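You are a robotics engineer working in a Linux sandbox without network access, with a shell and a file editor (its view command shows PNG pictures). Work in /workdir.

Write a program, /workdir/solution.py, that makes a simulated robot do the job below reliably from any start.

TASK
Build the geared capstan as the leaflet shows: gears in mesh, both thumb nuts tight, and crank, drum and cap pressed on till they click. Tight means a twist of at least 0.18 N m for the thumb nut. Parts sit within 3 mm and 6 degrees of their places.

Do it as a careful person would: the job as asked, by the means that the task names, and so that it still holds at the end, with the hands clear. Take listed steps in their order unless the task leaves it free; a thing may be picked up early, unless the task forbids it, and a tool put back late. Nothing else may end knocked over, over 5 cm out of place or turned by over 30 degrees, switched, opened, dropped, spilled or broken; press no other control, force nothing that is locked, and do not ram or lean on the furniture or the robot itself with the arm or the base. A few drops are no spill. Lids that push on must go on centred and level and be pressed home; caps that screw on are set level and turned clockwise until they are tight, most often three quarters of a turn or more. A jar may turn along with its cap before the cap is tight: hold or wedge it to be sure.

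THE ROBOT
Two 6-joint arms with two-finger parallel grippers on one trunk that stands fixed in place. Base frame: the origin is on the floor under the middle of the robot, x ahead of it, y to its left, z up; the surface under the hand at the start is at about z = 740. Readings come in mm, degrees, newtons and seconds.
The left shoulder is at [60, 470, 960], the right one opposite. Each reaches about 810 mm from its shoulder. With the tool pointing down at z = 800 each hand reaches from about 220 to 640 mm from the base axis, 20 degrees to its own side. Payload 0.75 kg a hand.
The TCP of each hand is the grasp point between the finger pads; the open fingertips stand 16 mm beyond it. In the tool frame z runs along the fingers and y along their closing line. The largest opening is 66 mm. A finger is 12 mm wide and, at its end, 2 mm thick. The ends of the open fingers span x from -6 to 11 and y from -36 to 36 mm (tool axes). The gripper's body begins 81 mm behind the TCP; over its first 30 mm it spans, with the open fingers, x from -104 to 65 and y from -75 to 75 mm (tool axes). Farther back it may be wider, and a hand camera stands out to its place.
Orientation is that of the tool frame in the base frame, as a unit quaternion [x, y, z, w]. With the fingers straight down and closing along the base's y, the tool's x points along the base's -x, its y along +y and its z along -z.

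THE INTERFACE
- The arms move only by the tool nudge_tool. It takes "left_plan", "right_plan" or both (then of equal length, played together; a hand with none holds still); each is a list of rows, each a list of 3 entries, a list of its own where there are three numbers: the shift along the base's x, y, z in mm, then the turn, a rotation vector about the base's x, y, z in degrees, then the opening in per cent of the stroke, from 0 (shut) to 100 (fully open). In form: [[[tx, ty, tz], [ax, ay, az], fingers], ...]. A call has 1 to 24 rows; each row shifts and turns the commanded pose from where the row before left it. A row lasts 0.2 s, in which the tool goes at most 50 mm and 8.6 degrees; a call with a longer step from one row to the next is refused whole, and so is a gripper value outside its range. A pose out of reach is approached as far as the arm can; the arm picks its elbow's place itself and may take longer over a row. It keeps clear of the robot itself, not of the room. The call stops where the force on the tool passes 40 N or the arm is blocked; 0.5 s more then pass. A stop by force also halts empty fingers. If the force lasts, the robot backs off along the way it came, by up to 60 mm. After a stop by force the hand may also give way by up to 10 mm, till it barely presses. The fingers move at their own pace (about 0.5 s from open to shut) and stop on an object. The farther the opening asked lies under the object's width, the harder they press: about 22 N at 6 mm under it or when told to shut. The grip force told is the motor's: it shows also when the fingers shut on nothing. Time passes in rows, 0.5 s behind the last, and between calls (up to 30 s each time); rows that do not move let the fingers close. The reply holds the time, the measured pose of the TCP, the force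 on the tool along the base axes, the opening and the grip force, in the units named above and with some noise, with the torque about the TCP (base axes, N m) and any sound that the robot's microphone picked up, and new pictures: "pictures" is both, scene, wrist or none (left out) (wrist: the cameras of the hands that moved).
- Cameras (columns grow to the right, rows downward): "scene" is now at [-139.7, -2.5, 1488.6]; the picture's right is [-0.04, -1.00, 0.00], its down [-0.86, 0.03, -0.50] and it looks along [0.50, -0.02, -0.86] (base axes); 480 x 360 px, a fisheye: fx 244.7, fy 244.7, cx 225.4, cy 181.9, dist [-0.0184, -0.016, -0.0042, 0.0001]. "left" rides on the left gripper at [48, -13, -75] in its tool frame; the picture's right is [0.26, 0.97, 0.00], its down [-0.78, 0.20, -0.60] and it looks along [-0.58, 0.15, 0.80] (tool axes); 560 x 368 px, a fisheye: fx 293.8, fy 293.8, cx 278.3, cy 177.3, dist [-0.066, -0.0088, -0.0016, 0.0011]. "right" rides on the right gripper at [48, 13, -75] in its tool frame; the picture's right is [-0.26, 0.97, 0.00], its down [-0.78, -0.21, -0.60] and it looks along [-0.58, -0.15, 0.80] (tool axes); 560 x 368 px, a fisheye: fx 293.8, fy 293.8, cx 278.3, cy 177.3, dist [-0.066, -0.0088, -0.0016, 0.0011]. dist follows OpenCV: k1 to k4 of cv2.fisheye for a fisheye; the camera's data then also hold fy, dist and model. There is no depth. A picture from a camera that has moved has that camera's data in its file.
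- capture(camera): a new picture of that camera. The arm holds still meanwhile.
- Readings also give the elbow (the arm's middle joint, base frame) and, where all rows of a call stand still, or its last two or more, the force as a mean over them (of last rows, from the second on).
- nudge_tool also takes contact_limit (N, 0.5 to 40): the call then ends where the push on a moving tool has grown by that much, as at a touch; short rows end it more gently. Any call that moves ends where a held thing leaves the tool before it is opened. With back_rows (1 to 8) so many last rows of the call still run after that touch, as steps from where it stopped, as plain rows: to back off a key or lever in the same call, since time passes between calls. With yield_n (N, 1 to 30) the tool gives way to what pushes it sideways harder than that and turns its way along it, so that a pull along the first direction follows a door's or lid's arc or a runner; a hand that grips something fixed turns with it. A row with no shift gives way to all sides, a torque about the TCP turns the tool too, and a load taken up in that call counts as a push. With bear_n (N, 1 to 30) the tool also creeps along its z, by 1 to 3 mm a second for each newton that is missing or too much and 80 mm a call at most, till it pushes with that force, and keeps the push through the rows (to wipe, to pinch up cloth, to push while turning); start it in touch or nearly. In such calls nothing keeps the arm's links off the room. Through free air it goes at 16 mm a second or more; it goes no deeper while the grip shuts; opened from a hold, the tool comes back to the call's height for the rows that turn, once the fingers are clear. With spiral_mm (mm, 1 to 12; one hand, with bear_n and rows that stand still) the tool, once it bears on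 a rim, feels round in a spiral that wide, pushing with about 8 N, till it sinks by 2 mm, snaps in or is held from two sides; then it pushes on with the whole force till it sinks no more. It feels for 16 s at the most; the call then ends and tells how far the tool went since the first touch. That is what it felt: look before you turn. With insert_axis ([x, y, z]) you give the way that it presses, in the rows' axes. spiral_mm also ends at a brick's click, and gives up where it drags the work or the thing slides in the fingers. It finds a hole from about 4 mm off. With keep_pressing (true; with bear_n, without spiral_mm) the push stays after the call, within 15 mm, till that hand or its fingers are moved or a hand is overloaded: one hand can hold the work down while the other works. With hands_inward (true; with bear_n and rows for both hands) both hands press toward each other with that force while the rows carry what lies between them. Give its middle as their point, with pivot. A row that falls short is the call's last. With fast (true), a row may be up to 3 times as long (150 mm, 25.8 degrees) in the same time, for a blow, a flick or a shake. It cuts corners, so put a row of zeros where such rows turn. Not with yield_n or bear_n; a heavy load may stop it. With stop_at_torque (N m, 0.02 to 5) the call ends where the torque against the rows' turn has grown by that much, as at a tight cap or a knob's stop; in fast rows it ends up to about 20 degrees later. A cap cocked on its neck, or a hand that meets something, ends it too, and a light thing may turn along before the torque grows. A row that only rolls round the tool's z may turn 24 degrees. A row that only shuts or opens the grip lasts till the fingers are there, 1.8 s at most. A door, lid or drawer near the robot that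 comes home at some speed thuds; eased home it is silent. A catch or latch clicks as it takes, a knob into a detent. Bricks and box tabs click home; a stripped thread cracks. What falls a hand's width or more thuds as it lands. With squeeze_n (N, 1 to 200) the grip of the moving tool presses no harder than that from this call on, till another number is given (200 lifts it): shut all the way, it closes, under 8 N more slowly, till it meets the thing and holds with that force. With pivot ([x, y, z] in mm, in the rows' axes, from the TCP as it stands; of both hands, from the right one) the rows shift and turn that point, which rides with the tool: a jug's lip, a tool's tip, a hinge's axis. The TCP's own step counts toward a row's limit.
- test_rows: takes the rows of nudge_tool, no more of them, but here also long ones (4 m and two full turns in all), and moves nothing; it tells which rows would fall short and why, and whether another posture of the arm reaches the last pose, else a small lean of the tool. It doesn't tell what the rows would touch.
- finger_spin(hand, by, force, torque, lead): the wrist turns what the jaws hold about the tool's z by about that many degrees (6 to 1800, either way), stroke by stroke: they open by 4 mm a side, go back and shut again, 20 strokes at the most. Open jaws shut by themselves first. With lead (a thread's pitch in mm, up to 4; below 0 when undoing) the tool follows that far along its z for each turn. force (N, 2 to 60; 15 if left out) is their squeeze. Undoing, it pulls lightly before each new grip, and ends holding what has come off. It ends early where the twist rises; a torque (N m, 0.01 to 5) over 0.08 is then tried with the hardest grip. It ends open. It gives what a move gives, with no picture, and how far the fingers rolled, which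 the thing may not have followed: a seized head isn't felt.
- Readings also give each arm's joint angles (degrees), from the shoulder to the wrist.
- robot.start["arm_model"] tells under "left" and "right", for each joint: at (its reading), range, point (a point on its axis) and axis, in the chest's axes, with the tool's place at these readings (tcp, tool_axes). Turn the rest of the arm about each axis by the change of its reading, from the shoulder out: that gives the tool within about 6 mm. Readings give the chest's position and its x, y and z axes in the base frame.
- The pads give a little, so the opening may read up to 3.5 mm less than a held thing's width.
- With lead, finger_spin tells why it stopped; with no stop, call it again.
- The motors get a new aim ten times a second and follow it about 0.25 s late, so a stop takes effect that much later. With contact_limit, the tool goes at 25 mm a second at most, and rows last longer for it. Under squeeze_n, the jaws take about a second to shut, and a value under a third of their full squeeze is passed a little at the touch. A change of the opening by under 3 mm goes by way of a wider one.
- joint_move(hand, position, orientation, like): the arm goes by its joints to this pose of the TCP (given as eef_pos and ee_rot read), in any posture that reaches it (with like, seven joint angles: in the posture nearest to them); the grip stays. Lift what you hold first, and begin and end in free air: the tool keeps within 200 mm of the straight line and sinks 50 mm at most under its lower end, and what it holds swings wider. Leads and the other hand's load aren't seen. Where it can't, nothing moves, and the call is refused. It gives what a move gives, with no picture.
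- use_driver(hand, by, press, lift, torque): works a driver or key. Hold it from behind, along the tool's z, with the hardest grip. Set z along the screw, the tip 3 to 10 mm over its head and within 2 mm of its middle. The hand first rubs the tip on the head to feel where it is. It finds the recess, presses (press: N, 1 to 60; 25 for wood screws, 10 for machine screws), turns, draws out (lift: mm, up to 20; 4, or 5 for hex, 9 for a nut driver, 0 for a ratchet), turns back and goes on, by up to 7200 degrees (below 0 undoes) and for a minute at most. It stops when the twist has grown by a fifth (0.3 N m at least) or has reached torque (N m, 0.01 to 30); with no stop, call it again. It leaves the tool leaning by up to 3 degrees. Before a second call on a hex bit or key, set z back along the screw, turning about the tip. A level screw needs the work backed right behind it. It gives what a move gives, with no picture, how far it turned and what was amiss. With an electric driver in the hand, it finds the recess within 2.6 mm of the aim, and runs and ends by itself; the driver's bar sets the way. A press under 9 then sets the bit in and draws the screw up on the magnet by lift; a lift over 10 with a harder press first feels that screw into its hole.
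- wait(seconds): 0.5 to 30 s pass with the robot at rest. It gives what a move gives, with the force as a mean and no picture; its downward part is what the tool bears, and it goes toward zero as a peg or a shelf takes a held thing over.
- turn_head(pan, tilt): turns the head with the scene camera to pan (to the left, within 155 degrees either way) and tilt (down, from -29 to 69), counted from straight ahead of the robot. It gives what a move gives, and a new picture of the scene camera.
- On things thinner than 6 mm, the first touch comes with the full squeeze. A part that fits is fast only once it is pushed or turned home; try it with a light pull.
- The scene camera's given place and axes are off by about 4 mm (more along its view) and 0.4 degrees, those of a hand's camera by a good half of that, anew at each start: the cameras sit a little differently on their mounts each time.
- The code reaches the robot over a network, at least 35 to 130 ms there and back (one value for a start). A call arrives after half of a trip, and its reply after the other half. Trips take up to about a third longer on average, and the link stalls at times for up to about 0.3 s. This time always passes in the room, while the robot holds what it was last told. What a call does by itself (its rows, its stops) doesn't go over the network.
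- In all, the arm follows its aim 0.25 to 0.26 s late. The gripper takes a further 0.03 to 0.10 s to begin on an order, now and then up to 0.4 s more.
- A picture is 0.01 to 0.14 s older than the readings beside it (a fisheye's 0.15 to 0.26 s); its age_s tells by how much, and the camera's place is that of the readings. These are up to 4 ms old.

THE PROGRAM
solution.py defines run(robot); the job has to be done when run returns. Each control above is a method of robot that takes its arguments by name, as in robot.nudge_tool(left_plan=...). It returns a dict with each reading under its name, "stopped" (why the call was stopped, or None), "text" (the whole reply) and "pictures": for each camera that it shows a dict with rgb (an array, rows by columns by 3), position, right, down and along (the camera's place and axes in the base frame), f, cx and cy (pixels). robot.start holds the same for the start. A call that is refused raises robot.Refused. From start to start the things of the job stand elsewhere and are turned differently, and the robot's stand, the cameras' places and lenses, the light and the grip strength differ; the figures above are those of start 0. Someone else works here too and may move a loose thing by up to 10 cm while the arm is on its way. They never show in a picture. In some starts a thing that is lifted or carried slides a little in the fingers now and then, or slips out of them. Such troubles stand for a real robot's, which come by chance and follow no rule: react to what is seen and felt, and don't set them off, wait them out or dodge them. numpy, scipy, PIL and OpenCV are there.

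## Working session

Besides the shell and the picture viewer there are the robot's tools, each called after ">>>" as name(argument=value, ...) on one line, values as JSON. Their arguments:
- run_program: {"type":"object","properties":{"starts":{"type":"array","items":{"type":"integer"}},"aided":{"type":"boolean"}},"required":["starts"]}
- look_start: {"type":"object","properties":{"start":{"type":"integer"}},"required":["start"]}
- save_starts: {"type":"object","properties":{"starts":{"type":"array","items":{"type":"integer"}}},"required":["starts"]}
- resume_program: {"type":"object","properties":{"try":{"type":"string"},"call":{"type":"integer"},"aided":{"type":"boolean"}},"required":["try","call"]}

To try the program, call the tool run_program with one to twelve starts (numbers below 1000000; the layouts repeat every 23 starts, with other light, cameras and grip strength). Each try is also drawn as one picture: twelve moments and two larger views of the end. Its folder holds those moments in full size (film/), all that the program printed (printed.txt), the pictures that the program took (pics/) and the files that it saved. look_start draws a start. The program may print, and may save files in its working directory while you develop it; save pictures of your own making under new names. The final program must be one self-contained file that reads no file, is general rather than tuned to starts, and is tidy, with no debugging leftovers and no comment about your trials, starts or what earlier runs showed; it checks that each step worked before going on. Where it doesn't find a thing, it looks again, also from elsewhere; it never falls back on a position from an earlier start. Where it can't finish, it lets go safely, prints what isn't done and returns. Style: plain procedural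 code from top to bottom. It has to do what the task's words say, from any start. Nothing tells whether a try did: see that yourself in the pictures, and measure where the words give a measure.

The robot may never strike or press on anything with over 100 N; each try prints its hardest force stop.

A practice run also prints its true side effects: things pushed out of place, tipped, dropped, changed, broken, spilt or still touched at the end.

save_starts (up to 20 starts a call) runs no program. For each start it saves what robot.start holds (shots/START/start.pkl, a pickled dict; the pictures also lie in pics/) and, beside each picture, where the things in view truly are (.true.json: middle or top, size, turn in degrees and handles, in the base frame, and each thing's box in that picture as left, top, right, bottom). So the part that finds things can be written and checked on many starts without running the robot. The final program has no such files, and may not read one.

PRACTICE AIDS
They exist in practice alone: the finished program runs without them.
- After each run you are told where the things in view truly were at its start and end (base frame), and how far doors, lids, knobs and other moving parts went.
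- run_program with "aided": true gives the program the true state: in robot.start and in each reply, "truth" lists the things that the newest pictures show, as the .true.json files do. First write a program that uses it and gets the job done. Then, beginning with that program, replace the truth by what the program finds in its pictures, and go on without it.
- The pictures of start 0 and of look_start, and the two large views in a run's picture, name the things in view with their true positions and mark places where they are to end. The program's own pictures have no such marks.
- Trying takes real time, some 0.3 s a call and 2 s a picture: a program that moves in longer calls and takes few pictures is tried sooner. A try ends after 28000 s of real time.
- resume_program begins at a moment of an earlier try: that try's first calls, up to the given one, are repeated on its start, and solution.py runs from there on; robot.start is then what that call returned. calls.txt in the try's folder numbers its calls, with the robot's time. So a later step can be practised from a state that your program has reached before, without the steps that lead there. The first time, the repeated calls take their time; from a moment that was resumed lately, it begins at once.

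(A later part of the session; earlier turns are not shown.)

```bash
cd /workdir; ls; ls dev src runs | head -150; wc -l src/*.py; cat dev/build.sh
```

```text
__pycache__
dev
pics
runs
shots
solution.py
src
start0
dev:
a.py
ba1.pkl
ba1.py
build.sh
cam.py
cap1.py
cap2.py
cap3.py
col0.py
cover.py
dv.py
ed.py
edge0.py
exp1.py
exp2.py
exp3.py
exp4.py
exp5.py
explib.py
fing.pkl
fing0.py
fing1.py
fing2.py
fing3.py
fric.py
fric2.py
fric3.py
fric4.py
hid1.py
id0.py
id1.py
id2.py
id3.py
kin.py
lay.py
ld.py
lf0.py
lf1.py
mont.py
moved.py
nips.py
notes.txt
nutp.py
pj.py
pl.py
play.py
plot.py
prof0.py
prof1.py
prof2.py
pv.py
q.py
recal.py
res.sh
rp.py
sc0.py
seat1.py
show.py
sk.py
sol.py
src_023
st0.py
t1.py
t2.py
t3.py
tb0.py
tools_layout.py
tr.py
v.png
v2.png
x_close.py
x_common.py
x_full.py
x_ins.py
x_j.py
x_survey.py
x_sv.py
x_tq.py

runs:
002_start1
004_start0
005_start9
006_start10
006_start13
006_start8
007_start9
008_start6
009_start0
009_start6
010_start2
010_start9
011_start2
011_start9
012_start0
013_start0
014_start0
015_start0
016_start0
017_start0
018_start0
019_start0
020_start0
021_start0
022_start23
022_start24
022_start25
022_start26
022_start27
022_start28
022_start29
022_start30
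022_start31
022_start32
022_start33
022_start34
023_start24
023_start26
023_start29
023_start34
024_start24
025_start24
026_start121
026_start126
026_start136
026_start26
027_start26

src:
10_head.py
20_arm.py
30_shapes.py
40_sight.py
42_colour.py
45_travel.py
47_scene.py
50_calibrate.py
60_measure.py
65_survey.py
70_handling.py
75_plate.py
80_build.py
90_main.py
  105 src/10_head.py
  224 src/20_arm.py
   97 src/30_shapes.py
  230 src/40_sight.py
   60 src/42_colour.py
  111 src/45_travel.py
   83 src/47_scene.py
  122 src/50_calibrate.py
  161 src/60_measure.py
  176 src/65_survey.py
  215 src/70_handling.py
  105 src/75_plate.py
  205 src/80_build.py
   97 src/90_main.py
 1991 total
#!/bin/bash
# usage: build.sh [extra files appended]  -> solution.py ; also dev/sol.py (library only)
cd /workdir
cat src/*.py > dev/sol.py
cat src/*.py "$@" > solution.py
python3 -m py_compile solution.py
```

```bash
cd /workdir; cat src/10_head.py src/20_arm.py src/30_shapes.py
```

```text
"""Builds the geared capstan from its loose parts, in the order of the leaflet.

The left arm builds; the right arm brings over what the left cannot reach.  Things are found and
measured by fitting their outlines to the hand cameras' pictures, and the same fits calibrate
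the arms, whose readings are some degrees off.  Lengths are in mm and angles in radians; a pose
is a 4 x 4 matrix in the base frame, and a thing's origin is the middle of its foot.
"""
from itertools import product
from types import SimpleNamespace as Record

import cv2
import numpy as np
from scipy.optimize import least_squares
from scipy.spatial import cKDTree
from scipy.spatial.transform import Rotation

DEG = np.pi / 180
TABLE = 740.0
UP = np.array([0.0, 0.0, 1.0])
X_AXIS, Y_AXIS = np.eye(3)[:2]


class Trouble(Exception):
    """A step did not work out."""


def lost(part, reason):
    """Keeps only the place where a part was last known to be, and returns the trouble."""
    part.last_place, part.frame, part.seat = part.frame[:3, 3], None, None
    return Trouble(f"the {part.name} {reason}")


# ---------------------------------------------------------------- geometry

def turn(vector):
    """The rotation matrix of a rotation vector."""
    return cv2.Rodrigues(np.asarray(vector, float))[0]


def turn_vector(matrix):
    return Rotation.from_matrix(matrix).as_rotvec()


def pose(position=(0, 0, 0), rotation=np.eye(3)):
    result = np.eye(4)
    result[:3, :3], result[:3, 3] = rotation, position
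    return result


def on_table(x, y, yaw=0.0):
    return pose((x, y, TABLE), turn(yaw * UP))


def inverse(frame):
    return pose(-frame[:3, :3].T @ frame[:3, 3], frame[:3, :3].T)


def carry(frame, points):
    """Points given in a frame, in the frame's parent."""
    return np.asarray(points, float) @ frame[:3, :3].T + frame[:3, 3]


def nudged(frame, step):
    """The frame shifted by step[:3] and turned about its origin by step[3:]."""
    return pose(frame[:3, 3] + step[:3], turn(step[3:6]) @ frame[:3, :3])


def raised(frame, height):
    return pose(frame[:3, 3] + height * UP, frame[:3, :3])


def step_between(start, end):
    return np.r_[end[:3, 3] - start[:3, 3], turn_vector(end[:3, :3] @ start[:3, :3].T)]


def yaw_of(frame):
    return np.arctan2(frame[1, 0], frame[0, 0])


def tilt_of(frame):
    return np.arccos(np.clip(frame[2, 2], -1, 1))


def wrapped(angle, period=2 * np.pi):
    return (angle + period / 2) % period - period / 2


def length(vectors):
    return np.linalg.norm(vectors, axis=-1)


def unit(vectors):
    return vectors / (length(vectors)[..., None] + 1e-12)


def outward(angles):
    """Level unit vectors at these angles."""
    angles = np.asarray(angles, float)
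    return np.stack([np.cos(angles), np.sin(angles), np.zeros_like(angles)], -1)


def tool_axes(yaw, lean=0.0):
    """Fingers down, the camera behind them looking along yaw, the tips leaning ahead."""
    return turn(yaw * UP) @ turn((np.pi - lean) * Y_AXIS)


# ---------------------------------------------------------------- the arms

UPPER_ARM, FOREARM, HAND = 305.85, 300.0, 199.8
FULL_OPENING = 66.0
# The wrist's pitch is kept well off zero, where its other two joints would flip over.
JOINT_LOW = np.array([-172, -85, -5, -60, 14, -170]) * DEG
JOINT_HIGH = np.array([172, 80.2, 160, 60, 122, 170]) * DEG
STIFFNESS = np.array([43, 265, 227, 10, 37, 10]) * 1000.0  # N mm for each radian of lag
# An arm's errors: six joint offsets, the sag of shoulder, elbow and wrist, a shift of its base.
ERROR_MEAN = np.r_[np.zeros(6), 0.7 * DEG, 0, 0, 0, 0, 0]
ERROR_SPREAD = np.r_[np.array([2, 2, 2, 3.5, 3, 3, 0.4, 0.5, 0.3]) * DEG, 5, 5, 6]


def new_arm(name, start):
    side = 1 if name == "left" else -1
    model = start["arm_model"][name]
    camera_axes = np.array([[0.2561 * side, -0.776, -0.5764],
                            [0.9666, 0.2056 * side, 0.1526 * side],
                            [0.0, -0.5962, 0.8028]])
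    arm = Record(name=name, side=side, error=ERROR_MEAN.copy(), held=None, grip=None,
                 shoulder=np.round(np.add(model["point"][1], start["chest position"]), -1),
                 mount=pose((47.8, -12.8 * side, -74.8),
                            Rotation.from_matrix(camera_axes).as_matrix()),
                 mounts=[], opening=FULL_OPENING)
    arm.mount_as_built = arm.mount
    read_arm(arm, start)
    arm.lag = 0.3 * droop(arm.joints)
    return arm


def read_arm(arm, reply):
    reading = pose(reply[arm.name + "_eef_pos"],
                   Rotation.from_quat(reply[arm.name + "_ee_rot"]).as_matrix())
    arm.joints = joints_for(arm, reading)
    arm.width = reply[arm.name + "_width"]
    if arm.held:
        arm.held.frame = true_tool(arm) @ arm.grip


def chain(arm, joints):
    """The tool's pose, and a point and the axis of each joint."""
    rotation, axes, frames = np.eye(3), [], []
    for angle, axis in zip(joints, (UP, Y_AXIS, Y_AXIS, UP, Y_AXIS, UP)):
        axes.append(rotation @ axis)
        rotation = rotation @ turn(angle * axis)
        frames.append(rotation)
    elbow = arm.shoulder + UPPER_ARM * frames[1][:, 2]
    wrist = elbow + FOREARM * frames[2][:, 2]
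    points = np.array([arm.shoulder, arm.shoulder, elbow, wrist, wrist, wrist])
    return pose(wrist + HAND * rotation[:, 2], rotation), points, np.array(axes)


def joints_for(arm, tool):
    """Joint angles, elbow up, for a tool pose; the arm is stretched if that is too far."""
    wrist = tool[:3, 3] - HAND * tool[:3, 2] - arm.shoulder
    cosine = (wrist @ wrist - UPPER_ARM ** 2 - FOREARM ** 2) / (2 * UPPER_ARM * FOREARM)
    bend = np.arccos(np.clip(cosine, -1, 1))
    waist = np.arctan2(wrist[1], wrist[0])
    lift = (np.arctan2(length(wrist[:2]), wrist[2])
            - np.arctan2(FOREARM * np.sin(bend), UPPER_ARM + FOREARM * cosine))
    rest = (turn(waist * UP) @ turn((lift + bend) * Y_AXIS)).T @ tool[:3, :3]
    twist = wrapped(np.arctan2(rest[1, 2], rest[0, 2]), np.pi)
    rest = turn(-twist * UP) @ rest
    return np.array([waist, lift, bend, twist, np.arctan2(rest[0, 2], rest[2, 2]),
                     np.arctan2(rest[1, 0], rest[1, 1])])


def offset_terms(joints):
    """How each joint's true angle depends on the first nine errors."""
    upper = np.sin(joints[1])
    fore = np.sin(joints[1] + joints[2])
    hand = np.sin(joints[1] + joints[2] + joints[4])
    terms = np.eye(6, 9)
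    terms[1, 6], terms[2, 7], terms[4, 8] = 0.7 * upper + 0.4 * fore, fore, hand
    return terms


def true_tool(arm, joints=None):
    """Where the tool truly is at these joint readings."""
    joints = arm.joints if joints is None else joints
    tool = chain(arm, joints + offset_terms(joints) @ arm.error[:9])[0]
    tool[:3, 3] += arm.error[9:]
    return tool


def readings_for(arm, tool):
    """The joint readings at which the tool truly has this pose."""
    joints = joints_for(arm, pose(tool[:3, 3] - arm.error[9:], tool[:3, :3]))
    return joints - offset_terms(joints - arm.error[:6]) @ arm.error[:9]


def reaches(arm, tool, least_bend=18 * DEG):
    joints = readings_for(arm, tool)
    return (np.all(joints > JOINT_LOW) and np.all(joints < JOINT_HIGH)
            and min(joints[2], joints[2] + arm.error[2]) > least_bend)


def joint_effects(points, axes, about):
    """Shift of a point on the tool, and the tool's turn, for each joint's turn."""
    return np.vstack([np.cross(axes, about - points).T, axes.T])


def droop(joints):
    """How far gravity pulls each joint from its command."""
    upper, fore, hand = np.sin(np.cumsum(joints[[1, 2, 4]]))
    return np.array([0, 1.05 * upper + 0.6 * fore, 0.6 * fore, 0, 0.3 * hand, 0]) * DEG


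def friction_band(joints):
    """How far each joint's command must lead before the joint follows."""
    return np.array([0.3, 0.32, 0.28, 0.16, 0.2, 0.36]) * DEG + np.abs(droop(joints)) / 3


# ---------------------------------------------------------------- motion

def call(job, control, **arguments):
    """Uses one of the robot's controls and takes in its readings."""
    try:
        reply = getattr(job.robot, control)(**arguments)
    except job.robot.Refused as refusal:
        raise Trouble(f"the robot refused {control}: {refusal}") from refusal
    if "clock" in reply:
        for arm in job.arms:
            read_arm(arm, reply)
    job.clicks += "snap" in reply["text"]
    job.log(control, arguments, reply)
    return reply


def row(arm, step=np.zeros(6)):
    return [step[:3].tolist(), (step[3:] / DEG).tolist(), 100 * arm.opening / FULL_OPENING]


def play(job, arm, rows, **options):
    """Plays the rows, in as many calls as they need, up to a stop."""
    for first in range(0, len(rows), 24):
        reply = call(job, "nudge_tool", **{arm.name + "_plan": rows[first:first + 24]}, **options)
        if reply["stopped"]:
            break
    return reply


def steer(job, arm, path, touching=False, push=np.zeros(6), **options):
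    """Moves through a list of joint readings, leading each joint by its friction and the push.

    The lag is how far the command is ahead of the joints.  In free air, most of what they miss
    is put down to the model and made up for from then on; in touch, it is what presses.
    """
    last, lag, rows = arm.joints, arm.lag, []
    command = chain(arm, last + lag - droop(last))[0]
    for joints in path:
        band = friction_band(joints)
        lag = np.clip(lag + (joints - last) * band / (0.03 * DEG), -band, band)
        lag = np.where(push > 0, band + push, lag)
        aim = chain(arm, joints + lag - droop(joints))[0]
        step = step_between(command, aim)
        share = max(length(step[:3]) / 45, length(step[3:]) / (8.4 * DEG))
        count = int(share / (3 if options.get("fast") else 1)) + 1
        rows += [row(arm, step / count)] * count
        command, last = aim, joints
    reply = play(job, arm, rows, **options)
    arm.lag = lag + (last - arm.joints) * (1 if touching else 0.3)
    if reply["stopped"]:
        arm.lag = np.zeros(6)
    if arm.held and arm.width < GRIPS[arm.held.name][0] - 8:
        part, arm.held = arm.held, None
        raise lost(part, "has slipped out of the fingers")
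    if reply["stopped"] and not touching:
        raise Trouble(f"the {arm.name} arm was stopped: {reply['stopped']}")
    return reply


def line(arm, start, end, stride):
    """Joint readings along a straight line between two true poses."""
    step = step_between(start, end)
    count = int(max(length(step[:3]) / stride, length(step[3:]) / (7.5 * DEG))) + 1
    return [readings_for(arm, nudged(start, step * (index + 1) / count)) for index in range(count)]


def move(job, arm, goal, stride=25, **options):
    return steer(job, arm, line(arm, true_tool(arm), goal, stride), **options)


def settle(job, arm, goal, point=(0, 0, 0), within=(1, 1, 0.9), tries=4):
    """Works a point of the tool to its place in the goal, within (aside, up, degrees)."""
    for _ in range(tries):
        tool = true_tool(arm)
        miss = np.r_[carry(goal, point) - carry(tool, point), step_between(tool, goal)[3:]]
        if (length(miss[:2]) < within[0] and abs(miss[2]) < within[1]
                and length(miss[3:]) < within[2] * DEG):
            return True
        _, points, axes = chain(arm, arm.joints + arm.error[:6])
        effects = joint_effects(points, axes, carry(tool, point))
        weights = np.r_[np.array([1, 1, 0.5]) / 0.3, np.full(3, 2 / (within[2] * DEG))]
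        step = np.linalg.solve(effects, miss)
        free = np.abs(step) > np.r_[0.02, 0.02, 0.04, np.full(3, 0.4 * within[2])] * DEG
        step = np.zeros(6)
        step[free] = np.linalg.lstsq(effects[:, free] * weights[:, None], miss * weights)[0]
        steer(job, arm, [arm.joints + step])
    return False


def bear(job, arm, goal, force, aside=(0, 0), rock=0.0, twist=0.0):
    """Presses down at a pose by shoulder and elbow alone, which keeps the hand upright.

    The wrist shifts the fingertips aside, and rocks and twists them so that nothing sticks.
    """
    tool, points, axes = chain(arm, arm.joints + arm.error[:6])
    effects = joint_effects(points, axes, carry(tool, [0, 0, 25]))
    joints = readings_for(arm, goal)
    joints[3:5] += np.linalg.solve(effects[:2, 3:5], aside)
    phases = np.linspace(0, 2 * np.pi, 11 if rock or twist else 3)[1:]
    path = np.tile(joints, (len(phases), 1))
    path[:, 4] += rock / length(effects[:2, 4]) * np.sin(2 * phases)
    path[:, 5] += twist * np.sin(phases)
    push = -force * effects[2] / STIFFNESS * [0, 1, 1, 0, 0, 0]
    return steer(job, arm, path, touching=True, push=push)


def set_opening(job, arm, opening, **options):
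    arm.opening = float(np.clip(opening, 0, FULL_OPENING))
    return play(job, arm, [row(arm)] * 2, **options)



# ---------------------------------------------------------------- shapes

def solid(rings, rim=False, boxy=False):
    """A solid from its level outlines, foot first; with rim, its top stands out from its side.

    Its columns (middle, half sides, rounding, top) stand for it when clearance is reckoned.
    """
    fine, columns = [rings[0]], []
    for low, high in zip(rings, rings[1:]):
        count = int(np.ceil((high[0, 2] - low[0, 2]) / 1.5))
        fine += list(np.linspace(low, high, max(count, 1) + 1)[1:])
        both = np.vstack([low, high])[:, :2]
        half = np.ptp(both, axis=0) / 2
        if count:
            columns.append([*(both.min(axis=0) + half), *(half * boxy), half.max() * (not boxy),
                            high[0, 2]])
    rings = np.array(fine)
    ahead = np.roll(rings, -1, axis=1)
    return Record(rings=rings, ahead=ahead, middles=(rings[:-1] + ahead[1:]) / 2, rim=rim,
                  normals=np.cross(ahead[1:] - rings[:-1], rings[1:] - ahead[:-1]), columns=columns)


def turned(*profile, at=(0, 0), rim=False):
    """A round solid from (radius, height) or, for a gear's rim, (radius, height, teeth)."""
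    toothed = any(len(level) > 2 for level in profile)
    sides = 192 if toothed else 48 if profile[0][0] > 5 else 24
    angles = np.arange(sides) * 2 * np.pi / sides
    rings = []
    for radius, height, *teeth in profile:
        cut = np.zeros(sides)
        if teeth:
            pitch = 2 * np.pi / teeth[0]
            cut = np.interp(np.abs(wrapped(angles, pitch)) / pitch, *TOOTH)
        rings.append(outward(angles) * (radius - cut)[:, None] + [*at, height])
    return solid(rings, rim)


def hole(radius, height, y=0):
    return turned((radius, height), at=(0, y), rim=True)


def block(*profile, slant=0, rim=False):
    """A solid from rectangles (half x, half y, height), which may move along x with height."""
    corners = np.array([[1, -1, 0], [1, 1, 0], [-1, 1, 0], [-1, -1, 0], [1, -1, 0]])
    square = np.vstack([np.linspace(start, end, count, endpoint=False)
                        for start, end, count in zip(corners, corners[1:], (80, 24, 80, 24))])
    return solid([square * [half_x, half_y, 0] + [slant * height, 0, height]
                  for half_x, half_y, height in profile], rim, True)


def silhouette(shape, eye):
    """Middles and vectors of the edges that part a shape's front from its back."""
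    middles, vectors = [], []
    for piece in shape:
        facing = (np.sum((eye - piece.middles) * piece.normals, axis=-1) > 0).astype(int)
        top = np.full(piece.rings.shape[1], int(eye[2] > piece.rings[-1, 0, 2]))
        level = np.diff(np.vstack([0 * top, facing, top]), axis=0)
        if piece.rim:
            level[-1] = top
        upright = np.roll(facing, 1, axis=1) - facing
        for sense, start, end in ((level, piece.rings, piece.ahead),
                                  (upright, piece.rings[:-1], piece.rings[1:])):
            edge = sense != 0
            middles.append((start[edge] + end[edge]) / 2)
            vectors.append((end[edge] - start[edge]) * sense[edge][:, None])
    return np.vstack(middles), np.vstack(vectors)


TOOTH = (0.1, 0.3), (0, 4.1)
PLATE_TOP = 12.0
PINS = {100: 69.5, 54: 47.3, 18: 52.3, -18: 52.3, -54: 47.3, -100: 69.5}
WHEEL = (25.6, 0, 24), (25.6, 8.5, 24)
DOUBLE_GEAR = [turned(*WHEEL, (13.6, 8.5, 12), (13.6, 20.5, 12)), hole(2.95, 20.5)]
SHAPES = {
    "bedplate": [block((42, 120, 3.4), (42, 120, 10.2), (40.2, 118.2, PLATE_TOP))] + [
        turned((2.85, PLATE_TOP), (2.85, top - 1), (2.2, top), at=(0, y))
        for y, top in PINS.items()],
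    "leaflet": [block(*((97 - 0.362 * z, 210, z) for z in np.linspace(0, 265, 14)), slant=0.14)],
    "short spacer": [turned((7.4, 0), (7.4, 11), rim=True), hole(2.95, 11)],
    "long spacer": [turned((7.4, 0), (7.4, 22), rim=True), hole(2.95, 22)],
    "pinion": [turned((13.6, 0, 12), (13.6, 8.7, 12), (7.8, 8.7), (7.8, 43.5), (3.8, 43.5),
                      (3.8, 51.8), (2.8, 52.8))],
    "blue gear": DOUBLE_GEAR,
    "yellow gear": DOUBLE_GEAR,
    "output gear": [turned(*WHEEL, (7.8, 8.5), (7.8, 21.3), (3.8, 21.3), (3.8, 29.8), (2.8, 30.8))],
    "pillar": [turned((7.8, 0), (7.8, 33.7)), hole(2.95, 33.7)],
    "bridge bar": [block((15, 116, 0), (15, 116, 8.8), rim=True)] + [
        hole(8.6 if abs(y) == 54 else 3.55, 8.8, y) for y in PINS],
    "thumb nut": [turned((9.3, 0), (12.9, 3.6), (12.9, 13.8)), hole(2.95, 13.8)],
    "crank": [turned((19.8, 0), (19.8, 11.4)),
              turned((4, 11.4), (5.7, 26.4), (3.7, 29), at=(12.8, 0))],
    "drum": [turned((18.9, 0), (18.9, 9), (11.3, 14), (11.3, 25), (16.85, 29.7), (16.85, 38),
                    (2.95, 38), (2.95, 45), (2.2, 46))],
    "cap": [turned((11, 0), (11, 10), (10.2, 11.6), (7.8, 13.9), (4.4, 15.3), (1, 15.8))],
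}
```

```bash
cd /workdir; cat src/40_sight.py src/42_colour.py src/45_travel.py src/47_scene.py
```

```text
# ---------------------------------------------------------------- pictures

# A finger in the tool frame, y counted from its pad: convex pieces, and edges that stand out.
FINGER = [np.array(corners) for corners in (
    [[7, 0, 16], [-1.7, 0, 16], [8.2, 2.3, 16], [-1.7, 2.3, 16], [20.3, 28.3, -44.3],
     [8, 2, -39.3], [-26, 6.9, -51.3], [-26, 28, -51.3], [17, 5, -49.3]],
    [[x, y, z] for y in (8.4, 23) for x, z in ((24.8, -61.7), (29.6, -59.7), (31.6, -54.9),
                                                (29.6, -50.1), (24.8, -48.1), (8, -44.3))],
    [[-26, 6.9, -51.3], [-26, 28, -51.3], [26.2, 8.4, -59.3], [26.2, 23, -59.3],
     [26.2, 8.4, -84], [26.2, 23, -84], [-26, 26.7, -74.3], [-26, 23, -74.3]])]
FINGER_EDGES = [((6.37, 0.27, 16.15), (-1.73, 0.18, 16.0), 0.2, 0.8),
                ((-1.73, 0.18, 16.0), (-26.04, 6.93, -51.3), 0.05, 0.8),
                ((20.26, 28.27, -44.3), (8.2, 2.29, 15.7), 0.5, 0.9)]


def new_view(picture, frame):
    """A picture from a camera with this pose; blind marks the pixels that show nothing."""
    image = cv2.GaussianBlur(picture["rgb"].astype(np.float32), (0, 0), 0.7)
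    middle = np.array([picture["cx"], picture["cy"]])
    rows, columns = np.indices(image.shape[:2])
    blind = np.hypot(columns - middle[0], rows - middle[1]) > 0.95 * picture["f"]
    blind[:3] = blind[-3:] = blind[:, :3] = blind[:, -3:] = True
    return Record(image=image, frame=frame, focal=picture["f"], middle=middle, blind=blind,
                  bending=np.r_[picture["dist"][::-1], 1])


def hand_view(arm, picture):
    view = new_view(picture, true_tool(arm) @ arm.mount)
    view.arm, view.joints, view.rim = arm, arm.joints, view.blind
    view.gap = max(arm.width, 0)
    mask_fingers(view)
    return view


def mask_fingers(view):
    mask = np.zeros(view.rim.shape, np.uint8)
    for piece, side in product(FINGER, (-1, 1)):
        points = carry(inverse(view.arm.mount), (piece + [0, view.gap / 2, 0]) * [1, side, 1])
        points[:, 2] = np.maximum(points[:, 2], 0.5)
        flat = (points[:, :2] / points[:, 2:]).astype(np.float32)
        hull = points[cv2.convexHull(flat, returnPoints=False)[:, 0]]
        border = np.linspace(hull, np.roll(hull, -1, axis=0), 8, endpoint=False, axis=1)
        fill(mask, through_lens(view, border.reshape(-1, 3)), 1)
    view.blind = view.rim | (cv2.dilate(mask, np.ones((7, 7), np.uint8)) > 0)


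def through_lens(view, points):
    off_axis = np.hypot(points[..., 0], points[..., 1]) + 1e-9
    angle = np.arctan2(off_axis, points[..., 2])
    bent = np.polyval(view.bending, np.minimum(angle, 1.3) ** 2) * angle
    return points[..., :2] * (view.focal * bent / off_axis)[..., None] + view.middle


def project(view, points):
    return through_lens(view, (points - view.frame[:3, 3]) @ view.frame[:3, :3])


def at_height(view, pixels, height):
    """Where the rays of these pixels meet a level plane; far off if they do not."""
    flat = (np.asarray(pixels, float) - view.middle) / view.focal
    angle = bent = length(flat)
    for _ in range(6):
        angle = bent / np.polyval(view.bending, np.minimum(angle, 1.3) ** 2)
    rays = np.concatenate([unit(flat) * np.sin(angle)[..., None], np.cos(angle)[..., None]], -1)
    rays = rays @ view.frame[:3, :3].T
    eye = view.frame[:3, 3]
    return eye + rays * ((height - eye[2]) / np.minimum(rays[..., 2:], -1e-3))


def fill(canvas, pixels, value):
    cv2.fillPoly(canvas, [np.round(pixels * 8).astype(np.int32)], value, cv2.LINE_8, 3)


def pick(layer, pixels):
    """A layer's values at the nearest pixels."""
    columns, rows = np.moveaxis(np.round(pixels).astype(int), -1, 0)
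    return layer[np.clip(rows, 0, layer.shape[0] - 1), np.clip(columns, 0, layer.shape[1] - 1)]


def height_map(view, things):
    """For each pixel, the height at which its ray first meets one of the things."""
    rings = []
    for thing in things:
        for piece in SHAPES[thing.name]:
            points = carry(thing.frame, piece.rings)
            rings += zip(points[..., 2].mean(axis=1), project(view, points))
    heights = np.full(view.blind.shape, -np.inf, np.float32)
    for height, pixels in sorted(rings, key=lambda ring: ring[0]):
        if height < view.frame[2, 3]:
            fill(heights, pixels, height)
    return heights


def edge_pixels(view, points, vectors):
    """Pixels, outward normals and lengths of edges in the picture."""
    pixels = project(view, points)
    along = (project(view, points + 0.1 * vectors) - pixels) * 10
    return pixels, unit(along[:, ::-1] * [-1, 1]), length(along)


def seen_from(view, frame):
    return Record(**{**vars(view), "frame": frame})


def outline(view, thing, cover=None):
    """The thing's edges that show, in its own frame; cover is the height map of the others."""
    local = seen_from(view, inverse(thing.frame) @ view.frame)
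    points, vectors = silhouette(SHAPES[thing.name], local.frame[:3, 3])
    pixels, normals, lengths = edge_pixels(local, points, vectors)
    own = height_map(local, [Record(name=thing.name, frame=pose())])
    shows = (lengths > 0.05) & (pick(own, pixels + 2 * normals) < points[:, 2] + 0.5)
    if cover is not None:
        shows &= (np.maximum(pick(cover, pixels + 2 * normals), pick(cover, pixels - 2 * normals))
                  < carry(thing.frame, points)[:, 2] + 1.5)
    return points[shows], vectors[shows]


def finger_outline(gap):
    points, vectors = [], []
    for (start, end, first, last), side in product(FINGER_EDGES, (-1, 1)):
        start, end = (np.array([start, end]) + [0, gap / 2, 0]) * [1, side, 1]
        count = int(length(end - start) * (last - first) / 1.5)
        points.append(start + np.linspace(first, last, count)[:, None] * (end - start))
        vectors.append(np.tile(1.5 * side * unit(end - start), (count, 1)))
    return np.vstack(points), np.vstack(vectors)


# ---------------------------------------------------------------- fitting outlines

def find_edges(view, pixels, normals, window, contrast=None):
    """How far along each normal the clearest edge lies, and how clear it is from 0 to 1."""
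    steps = np.arange(-window - 1.5, window + 1.6, 0.5)
    colours = 0
    for aside in (-0.7, 0.7):
        start = pixels + aside * normals[:, ::-1] * [-1, 1]
        where = (start[:, None] + normals[:, None] * steps[:, None]).astype(np.float32)
        colours = colours + cv2.remap(view.image, where, None, cv2.INTER_LINEAR,
                                      borderMode=cv2.BORDER_REPLICATE) / 2
    slopes = (colours[:, 4:] - colours[:, :-4]) / 2
    slopes = length(slopes) if contrast is None else slopes @ contrast
    before, here, after = slopes[:, :-2], slopes[:, 1:-1], slopes[:, 2:]
    offsets = steps[3:-3] + 0.25 * (before - after) / np.minimum(before - 2 * here + after, -1e-6)
    clearness = np.clip(1 - 4 / np.maximum(here, 1e-6), 0, 1) * (here >= np.maximum(before, after))
    best = np.arange(len(pixels)), np.argmax(clearness * here / (1 + (steps[3:-3] / window) ** 2), 1)
    return np.where(clearness[best] > 0, offsets[best], 0), clearness[best]


def pixel_effects(view, points, normals, origin):
    """How each edge moves along its normal as the thing shifts, and turns about the origin."""
    pixels = project(view, points)
    shifts = np.stack([np.sum((project(view, points + 0.01 * axis) - pixels) * normals, 1) * 100
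                       for axis in np.eye(3)], 1)
    return np.hstack([shifts, np.cross(points - origin, shifts)])


def fit_edges(view, frame, edges_at, expected, covariance, windows, blind, contrast=None):
    """Draws a frame's edges onto those of the picture, with a prior about the expected frame.

    A seventh unknown is how much the picture swells the outline.  The result tells the frame,
    the share of the edges in sight that was found (also in the worse of the frame's two level
    directions), their length, and the picture's evidence.
    """
    prior = np.diag(np.r_[np.zeros(6), 1 / 0.25 ** 2])
    prior[:6, :6] = np.linalg.inv(covariance)
    swell = 0.0
    for window in windows:
        points, vectors = edges_at(frame)
        pixels, normals, lengths = edge_pixels(view, carry(frame, points), vectors @ frame[:3, :3].T)
        free = ~(pick(blind, pixels + 2 * normals) | pick(blind, pixels - 2 * normals))
        if free.sum() < 6:
            return Record(frame=frame, found=0.0, least_found=0.0, extent=0.0)
        points, pixels, normals, lengths = points[free], pixels[free], normals[free], lengths[free]
        offsets, clearness = find_edges(view, pixels, normals, window, contrast)
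        seen = pixels + offsets[:, None] * normals
        worth = clearness * ~pick(blind, seen) * np.minimum(lengths, 6) / 6 / 0.35 ** 2
        for tolerance in np.maximum(np.array([0.5, 0.3, 0.2, 0.2]) * window, 0.5):
            placed = carry(frame, points)
            misses = np.sum((seen - project(view, placed)) * normals, 1) - swell
            effects = np.c_[pixel_effects(view, placed, normals, frame[:3, 3]), np.ones(len(seen))]
            weighted = effects.T * worth / (1 + (misses / tolerance) ** 2) ** 2
            evidence, pull = weighted @ effects, weighted @ misses
            step = np.linalg.solve(evidence + prior,
                                   pull - prior @ np.r_[step_between(expected, frame), swell])
            frame, swell = nudged(frame, step), swell + step[6]
    hits = (np.abs(misses) < 0.9) & (clearness > 0.2)
    facing = lengths[:, None] * unit(effects[:, :3] @ frame[:3, :2]) ** 2
    return Record(frame=frame, found=np.average(hits, weights=lengths), extent=lengths.sum(),
                  least_found=np.min(hits @ facing / (facing.sum(axis=0) + 5)),
                  evidence=evidence[:6, :6])


def edge_layers(view, blur):
    """For eight directions, how much each pixel looks like an edge with that normal."""
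    image = cv2.GaussianBlur(view.image, (0, 0), blur)
    right, down = (cv2.Sobel(image, cv2.CV_32F, *order, scale=(1 + blur) / 12)
                   for order in ((1, 0), (0, 1)))
    whole = np.sum(right ** 2 + down ** 2, -1)
    layers = []
    for across, up, _ in outward(np.arange(8) * np.pi / 8):
        part = np.sum((float(across) * right + float(up) * down) ** 2, -1)
        layers.append((part / (whole + 1e-3)) ** 3 * part / (part + 60))
    layers = np.stack(layers, -1)
    layers[view.blind] = 0.25
    return layers


def level_shifts(reach, stride):
    ticks = np.arange(-(reach // stride), reach // stride + 1) * stride
    return np.array([(x, y, 0) for x in ticks for y in ticks if np.hypot(x, y) <= reach])


def search(view, thing, layers, reach, stride, turns=(0,), cover=None):
    """The score and pose of the thing, shifted and turned so that it meets the most edges."""
    shifts, best = level_shifts(reach, stride), (-1, thing.frame)
    for angle in turns:
        frame = nudged(thing.frame, np.r_[0, 0, 0, angle * UP])
        points, vectors = outline(view, Record(name=thing.name, frame=frame), cover)
        if len(points) < 6:
            continue
        points = carry(frame, points)
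        _, normals, lengths = edge_pixels(view, points, vectors @ frame[:3, :3].T)
        chosen = np.searchsorted(np.cumsum(lengths), np.linspace(0, lengths.sum(), 82)[1:-1])
        heading = np.round(np.arctan2(*normals[chosen].T[::-1]) * 8 / np.pi).astype(int) % 8
        values = pick(layers, project(view, points[chosen] + shifts[:, None]))
        scores = values[:, np.arange(len(chosen)), heading].mean(axis=1)
        if scores.max() > best[0]:
            best = scores.max(), nudged(frame, np.r_[shifts[scores.argmax()], 0, 0, 0])
    return best


# ---------------------------------------------------------------- colours

HIDDEN, WOOD, DARK, PALE, BLUE, GREEN, YELLOW, ORANGE, RED = range(9)
# Hues against the wood: the colour, its range of angles and its least strength.
HUES = [(BLUE, 100, 170, 0.5), (GREEN, 170, 230, 0.3), (YELLOW, 230, 293, 0.25),
        (ORANGE, 293, 335, 0.35), (RED, 335, 390, 0.35)]


def rays_on_table(view):
    rows, columns = np.indices(view.blind.shape)
    return at_height(view, np.stack([columns, rows], -1), TABLE)


def tints(image):
    """Brightness, redness and blueness, as logarithms."""
    red, green, blue = np.moveaxis(np.log(image + 6), -1, 0)
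    return np.stack([(red + green + blue) / 3, red - green, blue - green], -1)


def against_wood(view, table):
    """Each pixel's tints less those of the wood around it."""
    tint = tints(view.image)
    off = tint - np.median(tint[table], axis=0)
    wood = table & (length(off[..., 1:]) < 0.1) & (off[..., 0] > -0.9)
    for blur in (0.035 * view.focal, 0.018 * view.focal):
        small = cv2.resize(np.dstack([tint, np.ones(wood.shape)]) * wood[..., None], None,
                           fx=0.25, fy=0.25, interpolation=cv2.INTER_AREA)
        small = cv2.GaussianBlur(small, (0, 0), blur) + cv2.GaussianBlur(small, (0, 0), 6 * blur) / 100
        sums = cv2.resize(small, wood.shape[::-1])
        off = tint - sums[..., :3] / (sums[..., 3:] + 1e-9)
        wood = table & (length(off[..., 1:]) < 0.08) & (np.abs(off[..., 0]) < 0.3)
    return off


def colours_of(view, table):
    """Sorts the pixels that show the table, or a thing before it, by colour."""
    if table.sum() < 500:
        return np.full(table.shape, HIDDEN)
    light, red, blue = np.moveaxis(against_wood(view, table), -1, 0)
    colours = np.where((blue - red > 0.14) | (light > 0.28), PALE, WOOD)
    colours[light < -0.7] = DARK
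    hue, strength = (np.arctan2(blue, red) / DEG - 30) % 360 + 30, np.hypot(red, blue)
    for colour, low, high, least in HUES:
        colours[(hue > low) & (hue <= high) & (strength > least)] = colour
    return np.where(table, colours, HIDDEN)


def grown(mask, steps):
    """A mask made wider by so many pixels, or narrower if that is below zero."""
    disc = cv2.getStructuringElement(cv2.MORPH_ELLIPSE, (2 * abs(steps) + 1,) * 2)
    return (cv2.dilate if steps > 0 else cv2.erode)(mask.astype(np.uint8), disc) > 0


def patches(mask, least):
    """The rows and columns of each connected patch of at least so many pixels."""
    count, numbers, stats, _ = cv2.connectedComponentsWithStats(mask.astype(np.uint8))
    return [np.nonzero(numbers == number) for number in range(1, count)
            if stats[number, cv2.CC_STAT_AREA] >= least]


# ---------------------------------------------------------------- keeping clear

# The hand behind its fingers, as boxes in the left tool's frame: rail, cameras and wrist.
HAND_BOXES = [((-30, -76, -112), (30, 76, -80)), ((-105, -27, -145), (-30, 27, -92)),
              ((30, -28, -102), (66, 2, -73)), ((-34, -34, -230), (34, 34, -112))]
BODY_POINTS = np.array([point for low, high in HAND_BOXES for point in product(*(
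    np.linspace(a, b, int((b - a) / step) + 2) for a, b, step in zip(low, high, (16, 16, 40))))])
FINGER_POINTS = np.vstack([np.linspace(FINGER[0][a], FINGER[0][b], 12) for a, b in
                           ((0, 8), (1, 6), (2, 4), (3, 7), (2, 7), (4, 7))] + FINGER[1:])
STAND = (30, 0, 1, 0, 150, 570, 8, 841)  # the slab that carries the arms, as a column


def hand_points(arm, opening, holding=True):
    """Points all over the hand and what it holds, in the tool frame."""
    finger = FINGER_POINTS + [0, opening / 2, 0]
    points = [finger, finger * [1, -1, 1], BODY_POINTS * [1, arm.side, 1]]
    if arm.held and holding:
        points.append(carry(arm.grip, skin(arm.held)))
    return np.vstack(points)


def skin(thing):
    """Points around a thing, in its own frame."""
    rings = SHAPES[thing.name][0].rings
    return rings[::6, ::max(rings.shape[1] // 50, 2)].reshape(-1, 3)


def columns_of(thing):
    """A thing's columns: middle, heading, half sides, rounding and top."""
    columns = []
    for piece in SHAPES[thing.name]:
        for x, y, *size, top in piece.columns:
            middle = carry(thing.frame, [x, y, top])
            columns.append((*middle[:2], *unit(thing.frame[:2, 0]), *size, middle[2]))
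    return columns


def obstacles(job, *except_for):
    """The columns of all that stands about."""
    tops = cv2.dilate(job.clutter, np.ones((2, 2)), anchor=(0, 0))[::2, ::2]
    columns = [STAND] + [(x + CELL / 2, y + CELL / 2, 1, 0, CELL, CELL, 1, TABLE + top)
                         for (x, y, _), top in zip(GRID[::2, ::2][tops > 0], tops[tops > 0])]
    carried = [arm.held for arm in job.arms]
    for thing in job.things:
        if thing.frame is not None and all(thing is not other for other in (*except_for, *carried)):
            columns += columns_of(thing)
    columns = np.array(columns)
    for thing in except_for:
        columns = columns[length(columns[:, :2] - thing.frame[:2, 3]) > 1]
    return columns


def clearance(points, columns, most=30):
    """The least distance from the points to the columns."""
    low, high = points.min(axis=0), points.max(axis=0)
    gaps = length(np.maximum(np.maximum(low[:2] - columns[:, :2], columns[:, :2] - high[:2]), 0))
    near = np.maximum(gaps - length(columns[:, 4:6]) - columns[:, 6], low[2] - columns[:, 7]) < most
    x, y, cosine, sine, half_x, half_y, rounding, top = columns[near].T[..., None]
    x, y = points[:, 0] - x, points[:, 1] - y
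    aside = np.hypot(np.maximum(np.abs(cosine * x + sine * y) - half_x, 0),
                     np.maximum(np.abs(cosine * y - sine * x) - half_y, 0)) - rounding
    return np.maximum(aside, points[:, 2] - top).min(initial=most)


def drawn_in(arm, tool, height, distance):
    """The pose at another height, this much nearer to the shoulder, or more to be in reach."""
    inward = unit(np.r_[arm.shoulder[:2] - tool[:2, 3], 0])
    for shift in np.arange(distance, distance + 200, 8):
        result = pose(np.r_[tool[:2, 3], height] + shift * inward, tool[:3, :3])
        if reaches(arm, result):
            break
    return result


def travel(job, arm, goal):
    """Takes the tool up, across and down to a true pose, on the lowest way that is clear."""
    start, columns = true_tool(arm), obstacles(job)
    points = hand_points(arm, max(arm.width, arm.opening))
    ends = [clearance(carry(tool, points), columns) for tool in (start, goal)]
    ways = [(-np.inf, None)]
    for distance, rise in product((0, 70, 140), (110, 150, 200, 260, 320)):
        height = max(TABLE + rise, min(start[2, 3], goal[2, 3]))
        up, over = (drawn_in(arm, tool, max(height, tool[2, 3]), distance) for tool in (start, goal))
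        if not (reaches(arm, up) and reaches(arm, over)):
            continue
        first, last = readings_for(arm, up), readings_for(arm, over)
        count = int(np.max(np.abs(last - first) / [4, 4, 6, 6, 6, 7.5]) / DEG) + 1
        legs = (line(arm, start, up, 25), list(np.linspace(first, last, count + 1)[1:]),
                line(arm, over, goal, 25))
        needs = min(ends[0] - 3, 15), min(min(ends) + 10, 22), min(ends[1] - 3, 15)
        spare = min(clearance(carry(true_tool(arm, joints), points), columns) - need
                    for leg, need in zip(legs, needs) for joints in leg)
        ways.append((spare, sum(legs, [])))
        if spare >= 0:
            break
    spare, path = max(ways, key=lambda way: way[0])
    if spare < -8:
        raise Trouble(f"the {arm.name} arm finds no clear way")
    steer(job, arm, path)


def rest_pose(arm):
    """A pose on the hand's own side, out of the other's way and of the head camera's view."""
    return pose(arm.shoulder + [210, -30 * arm.side, 70], tool_axes(0))


def park(job, arm):
    if length(step_between(true_tool(arm), rest_pose(arm))[:3]) > 40:
        travel(job, arm, rest_pose(arm))


# ---------------------------------------------------------------- the table, from the head

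CELL = 5
GRID = np.stack(np.meshgrid(np.arange(100, 950, CELL), np.arange(-700, 800, CELL), TABLE,
                            indexing="ij"), -1)[:, :, 0]


def cells_of(spots):
    """Columns and rows on the grid."""
    return ((spots - GRID[0, 0]) / CELL)[..., 1::-1]


def find_oblong(filled, name):
    """The pose at which a flat thing best covers filled cells (1) amid bare ones (-1)."""
    half_x, half_y = SHAPES[name][0].columns[0][2:4]
    offsets = np.moveaxis(np.indices((61, 61)) - 30, 0, -1) * CELL
    best = -np.inf, None
    for yaw in np.arange(-90, 90, 3) * DEG:
        beyond = np.max(np.abs(offsets @ turn(yaw * UP)[:2, :2]) - [half_x, half_y], -1)
        inside, around = beyond < 0, (beyond > 6) & (beyond < 22)
        scores = cv2.filter2D(filled.astype(np.float32), -1,
                              inside / inside.sum() - around / around.sum()) / 2
        if scores.max() > best[0]:
            best = scores.max(), on_table(*GRID.reshape(-1, 3)[scores.argmax(), :2], yaw)
    return best


def head_view(job, pan, tilt):
    picture = call(job, "turn_head", pan=pan, tilt=tilt)["pictures"]["scene"]
    axes = np.transpose([picture[axis] for axis in ("right", "down", "along")])
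    return new_view(picture, pose(picture["position"], Rotation.from_matrix(axes).as_matrix()))


def best_stretch(gains):
    """The slice of a list that has the greatest sum."""
    sums = np.r_[0, np.cumsum(gains)]
    end = np.argmax(sums - np.minimum.accumulate(sums))
    return slice(np.argmin(sums[:end + 1]), end)


def table_cells(view):
    """The cells of the table top: the rectangle that is mostly wood."""
    tint = tints(cv2.remap(view.image, project(view, GRID).astype(np.float32), None,
                           cv2.INTER_LINEAR))
    ahead = (np.abs(GRID[..., 0] - 450) < 150) & (np.abs(GRID[..., 1]) < 400)
    off = cv2.GaussianBlur(tint, (0, 0), 1) - np.median(tint[ahead], axis=0)
    wood = (length(off[..., 1:]) < 0.09) & (off[..., 0] > -0.5)
    table = np.zeros(wood.shape, bool)
    table[best_stretch(wood[:, ahead.any(axis=0)].mean(axis=1) - 0.15),
          best_stretch(wood[ahead.any(axis=1)].mean(axis=0) - 0.25)] = True
    return grown(table, 2)


HEAD_DOUBT = (6, 6, 0.1), (0.01, 0.01, 3)


def spot_plate(job):
    """Finds the table and the bedplate on it with the head's camera, and returns its view."""
    for pan, tilt in ((8, 55), (20, 62), (-5, 48)):
        view = head_view(job, pan, tilt)
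        job.table = table_cells(view)
        view.colours = colours_of(view, ~view.blind & pick(job.table, cells_of(rays_on_table(view))))
        seen = pick(view.colours, project(view, GRID + 8 * UP))
        score, frame = find_oblong(np.isin(seen, (DARK, PALE, BLUE)) * 1.0 - (seen == WOOD), "bedplate")
        job.note("scene", score, frame[:2, 3], yaw_of(frame) / DEG)
        if score > 0.65:
            put_plate(job, fit_thing(view, Record(name="bedplate", frame=frame), spread(*HEAD_DOUBT),
                                     (3, 2), contrast=PLATE_CONTRAST).frame)
            return view
    raise Trouble("the bedplate is not to be seen")


def read_scene(job):
    """Finds the bedplate, the leaflet that stands behind it and what else is on the table."""
    view = job.overview = spot_plate(job)
    leaflet = job.leaflet
    leaflet.frame = job.plate.frame @ pose((280, 0, 0))
    leaflet.frame = search(view, leaflet, edge_layers(view, 1.5), 150, 6,
                           np.arange(-12, 13, 3) * DEG)[1]
    leaflet.frame = fit_thing(view, leaflet, spread(*HEAD_DOUBT), (4, 2.5)).frame
    map_clutter(job, [view], job.table)
```

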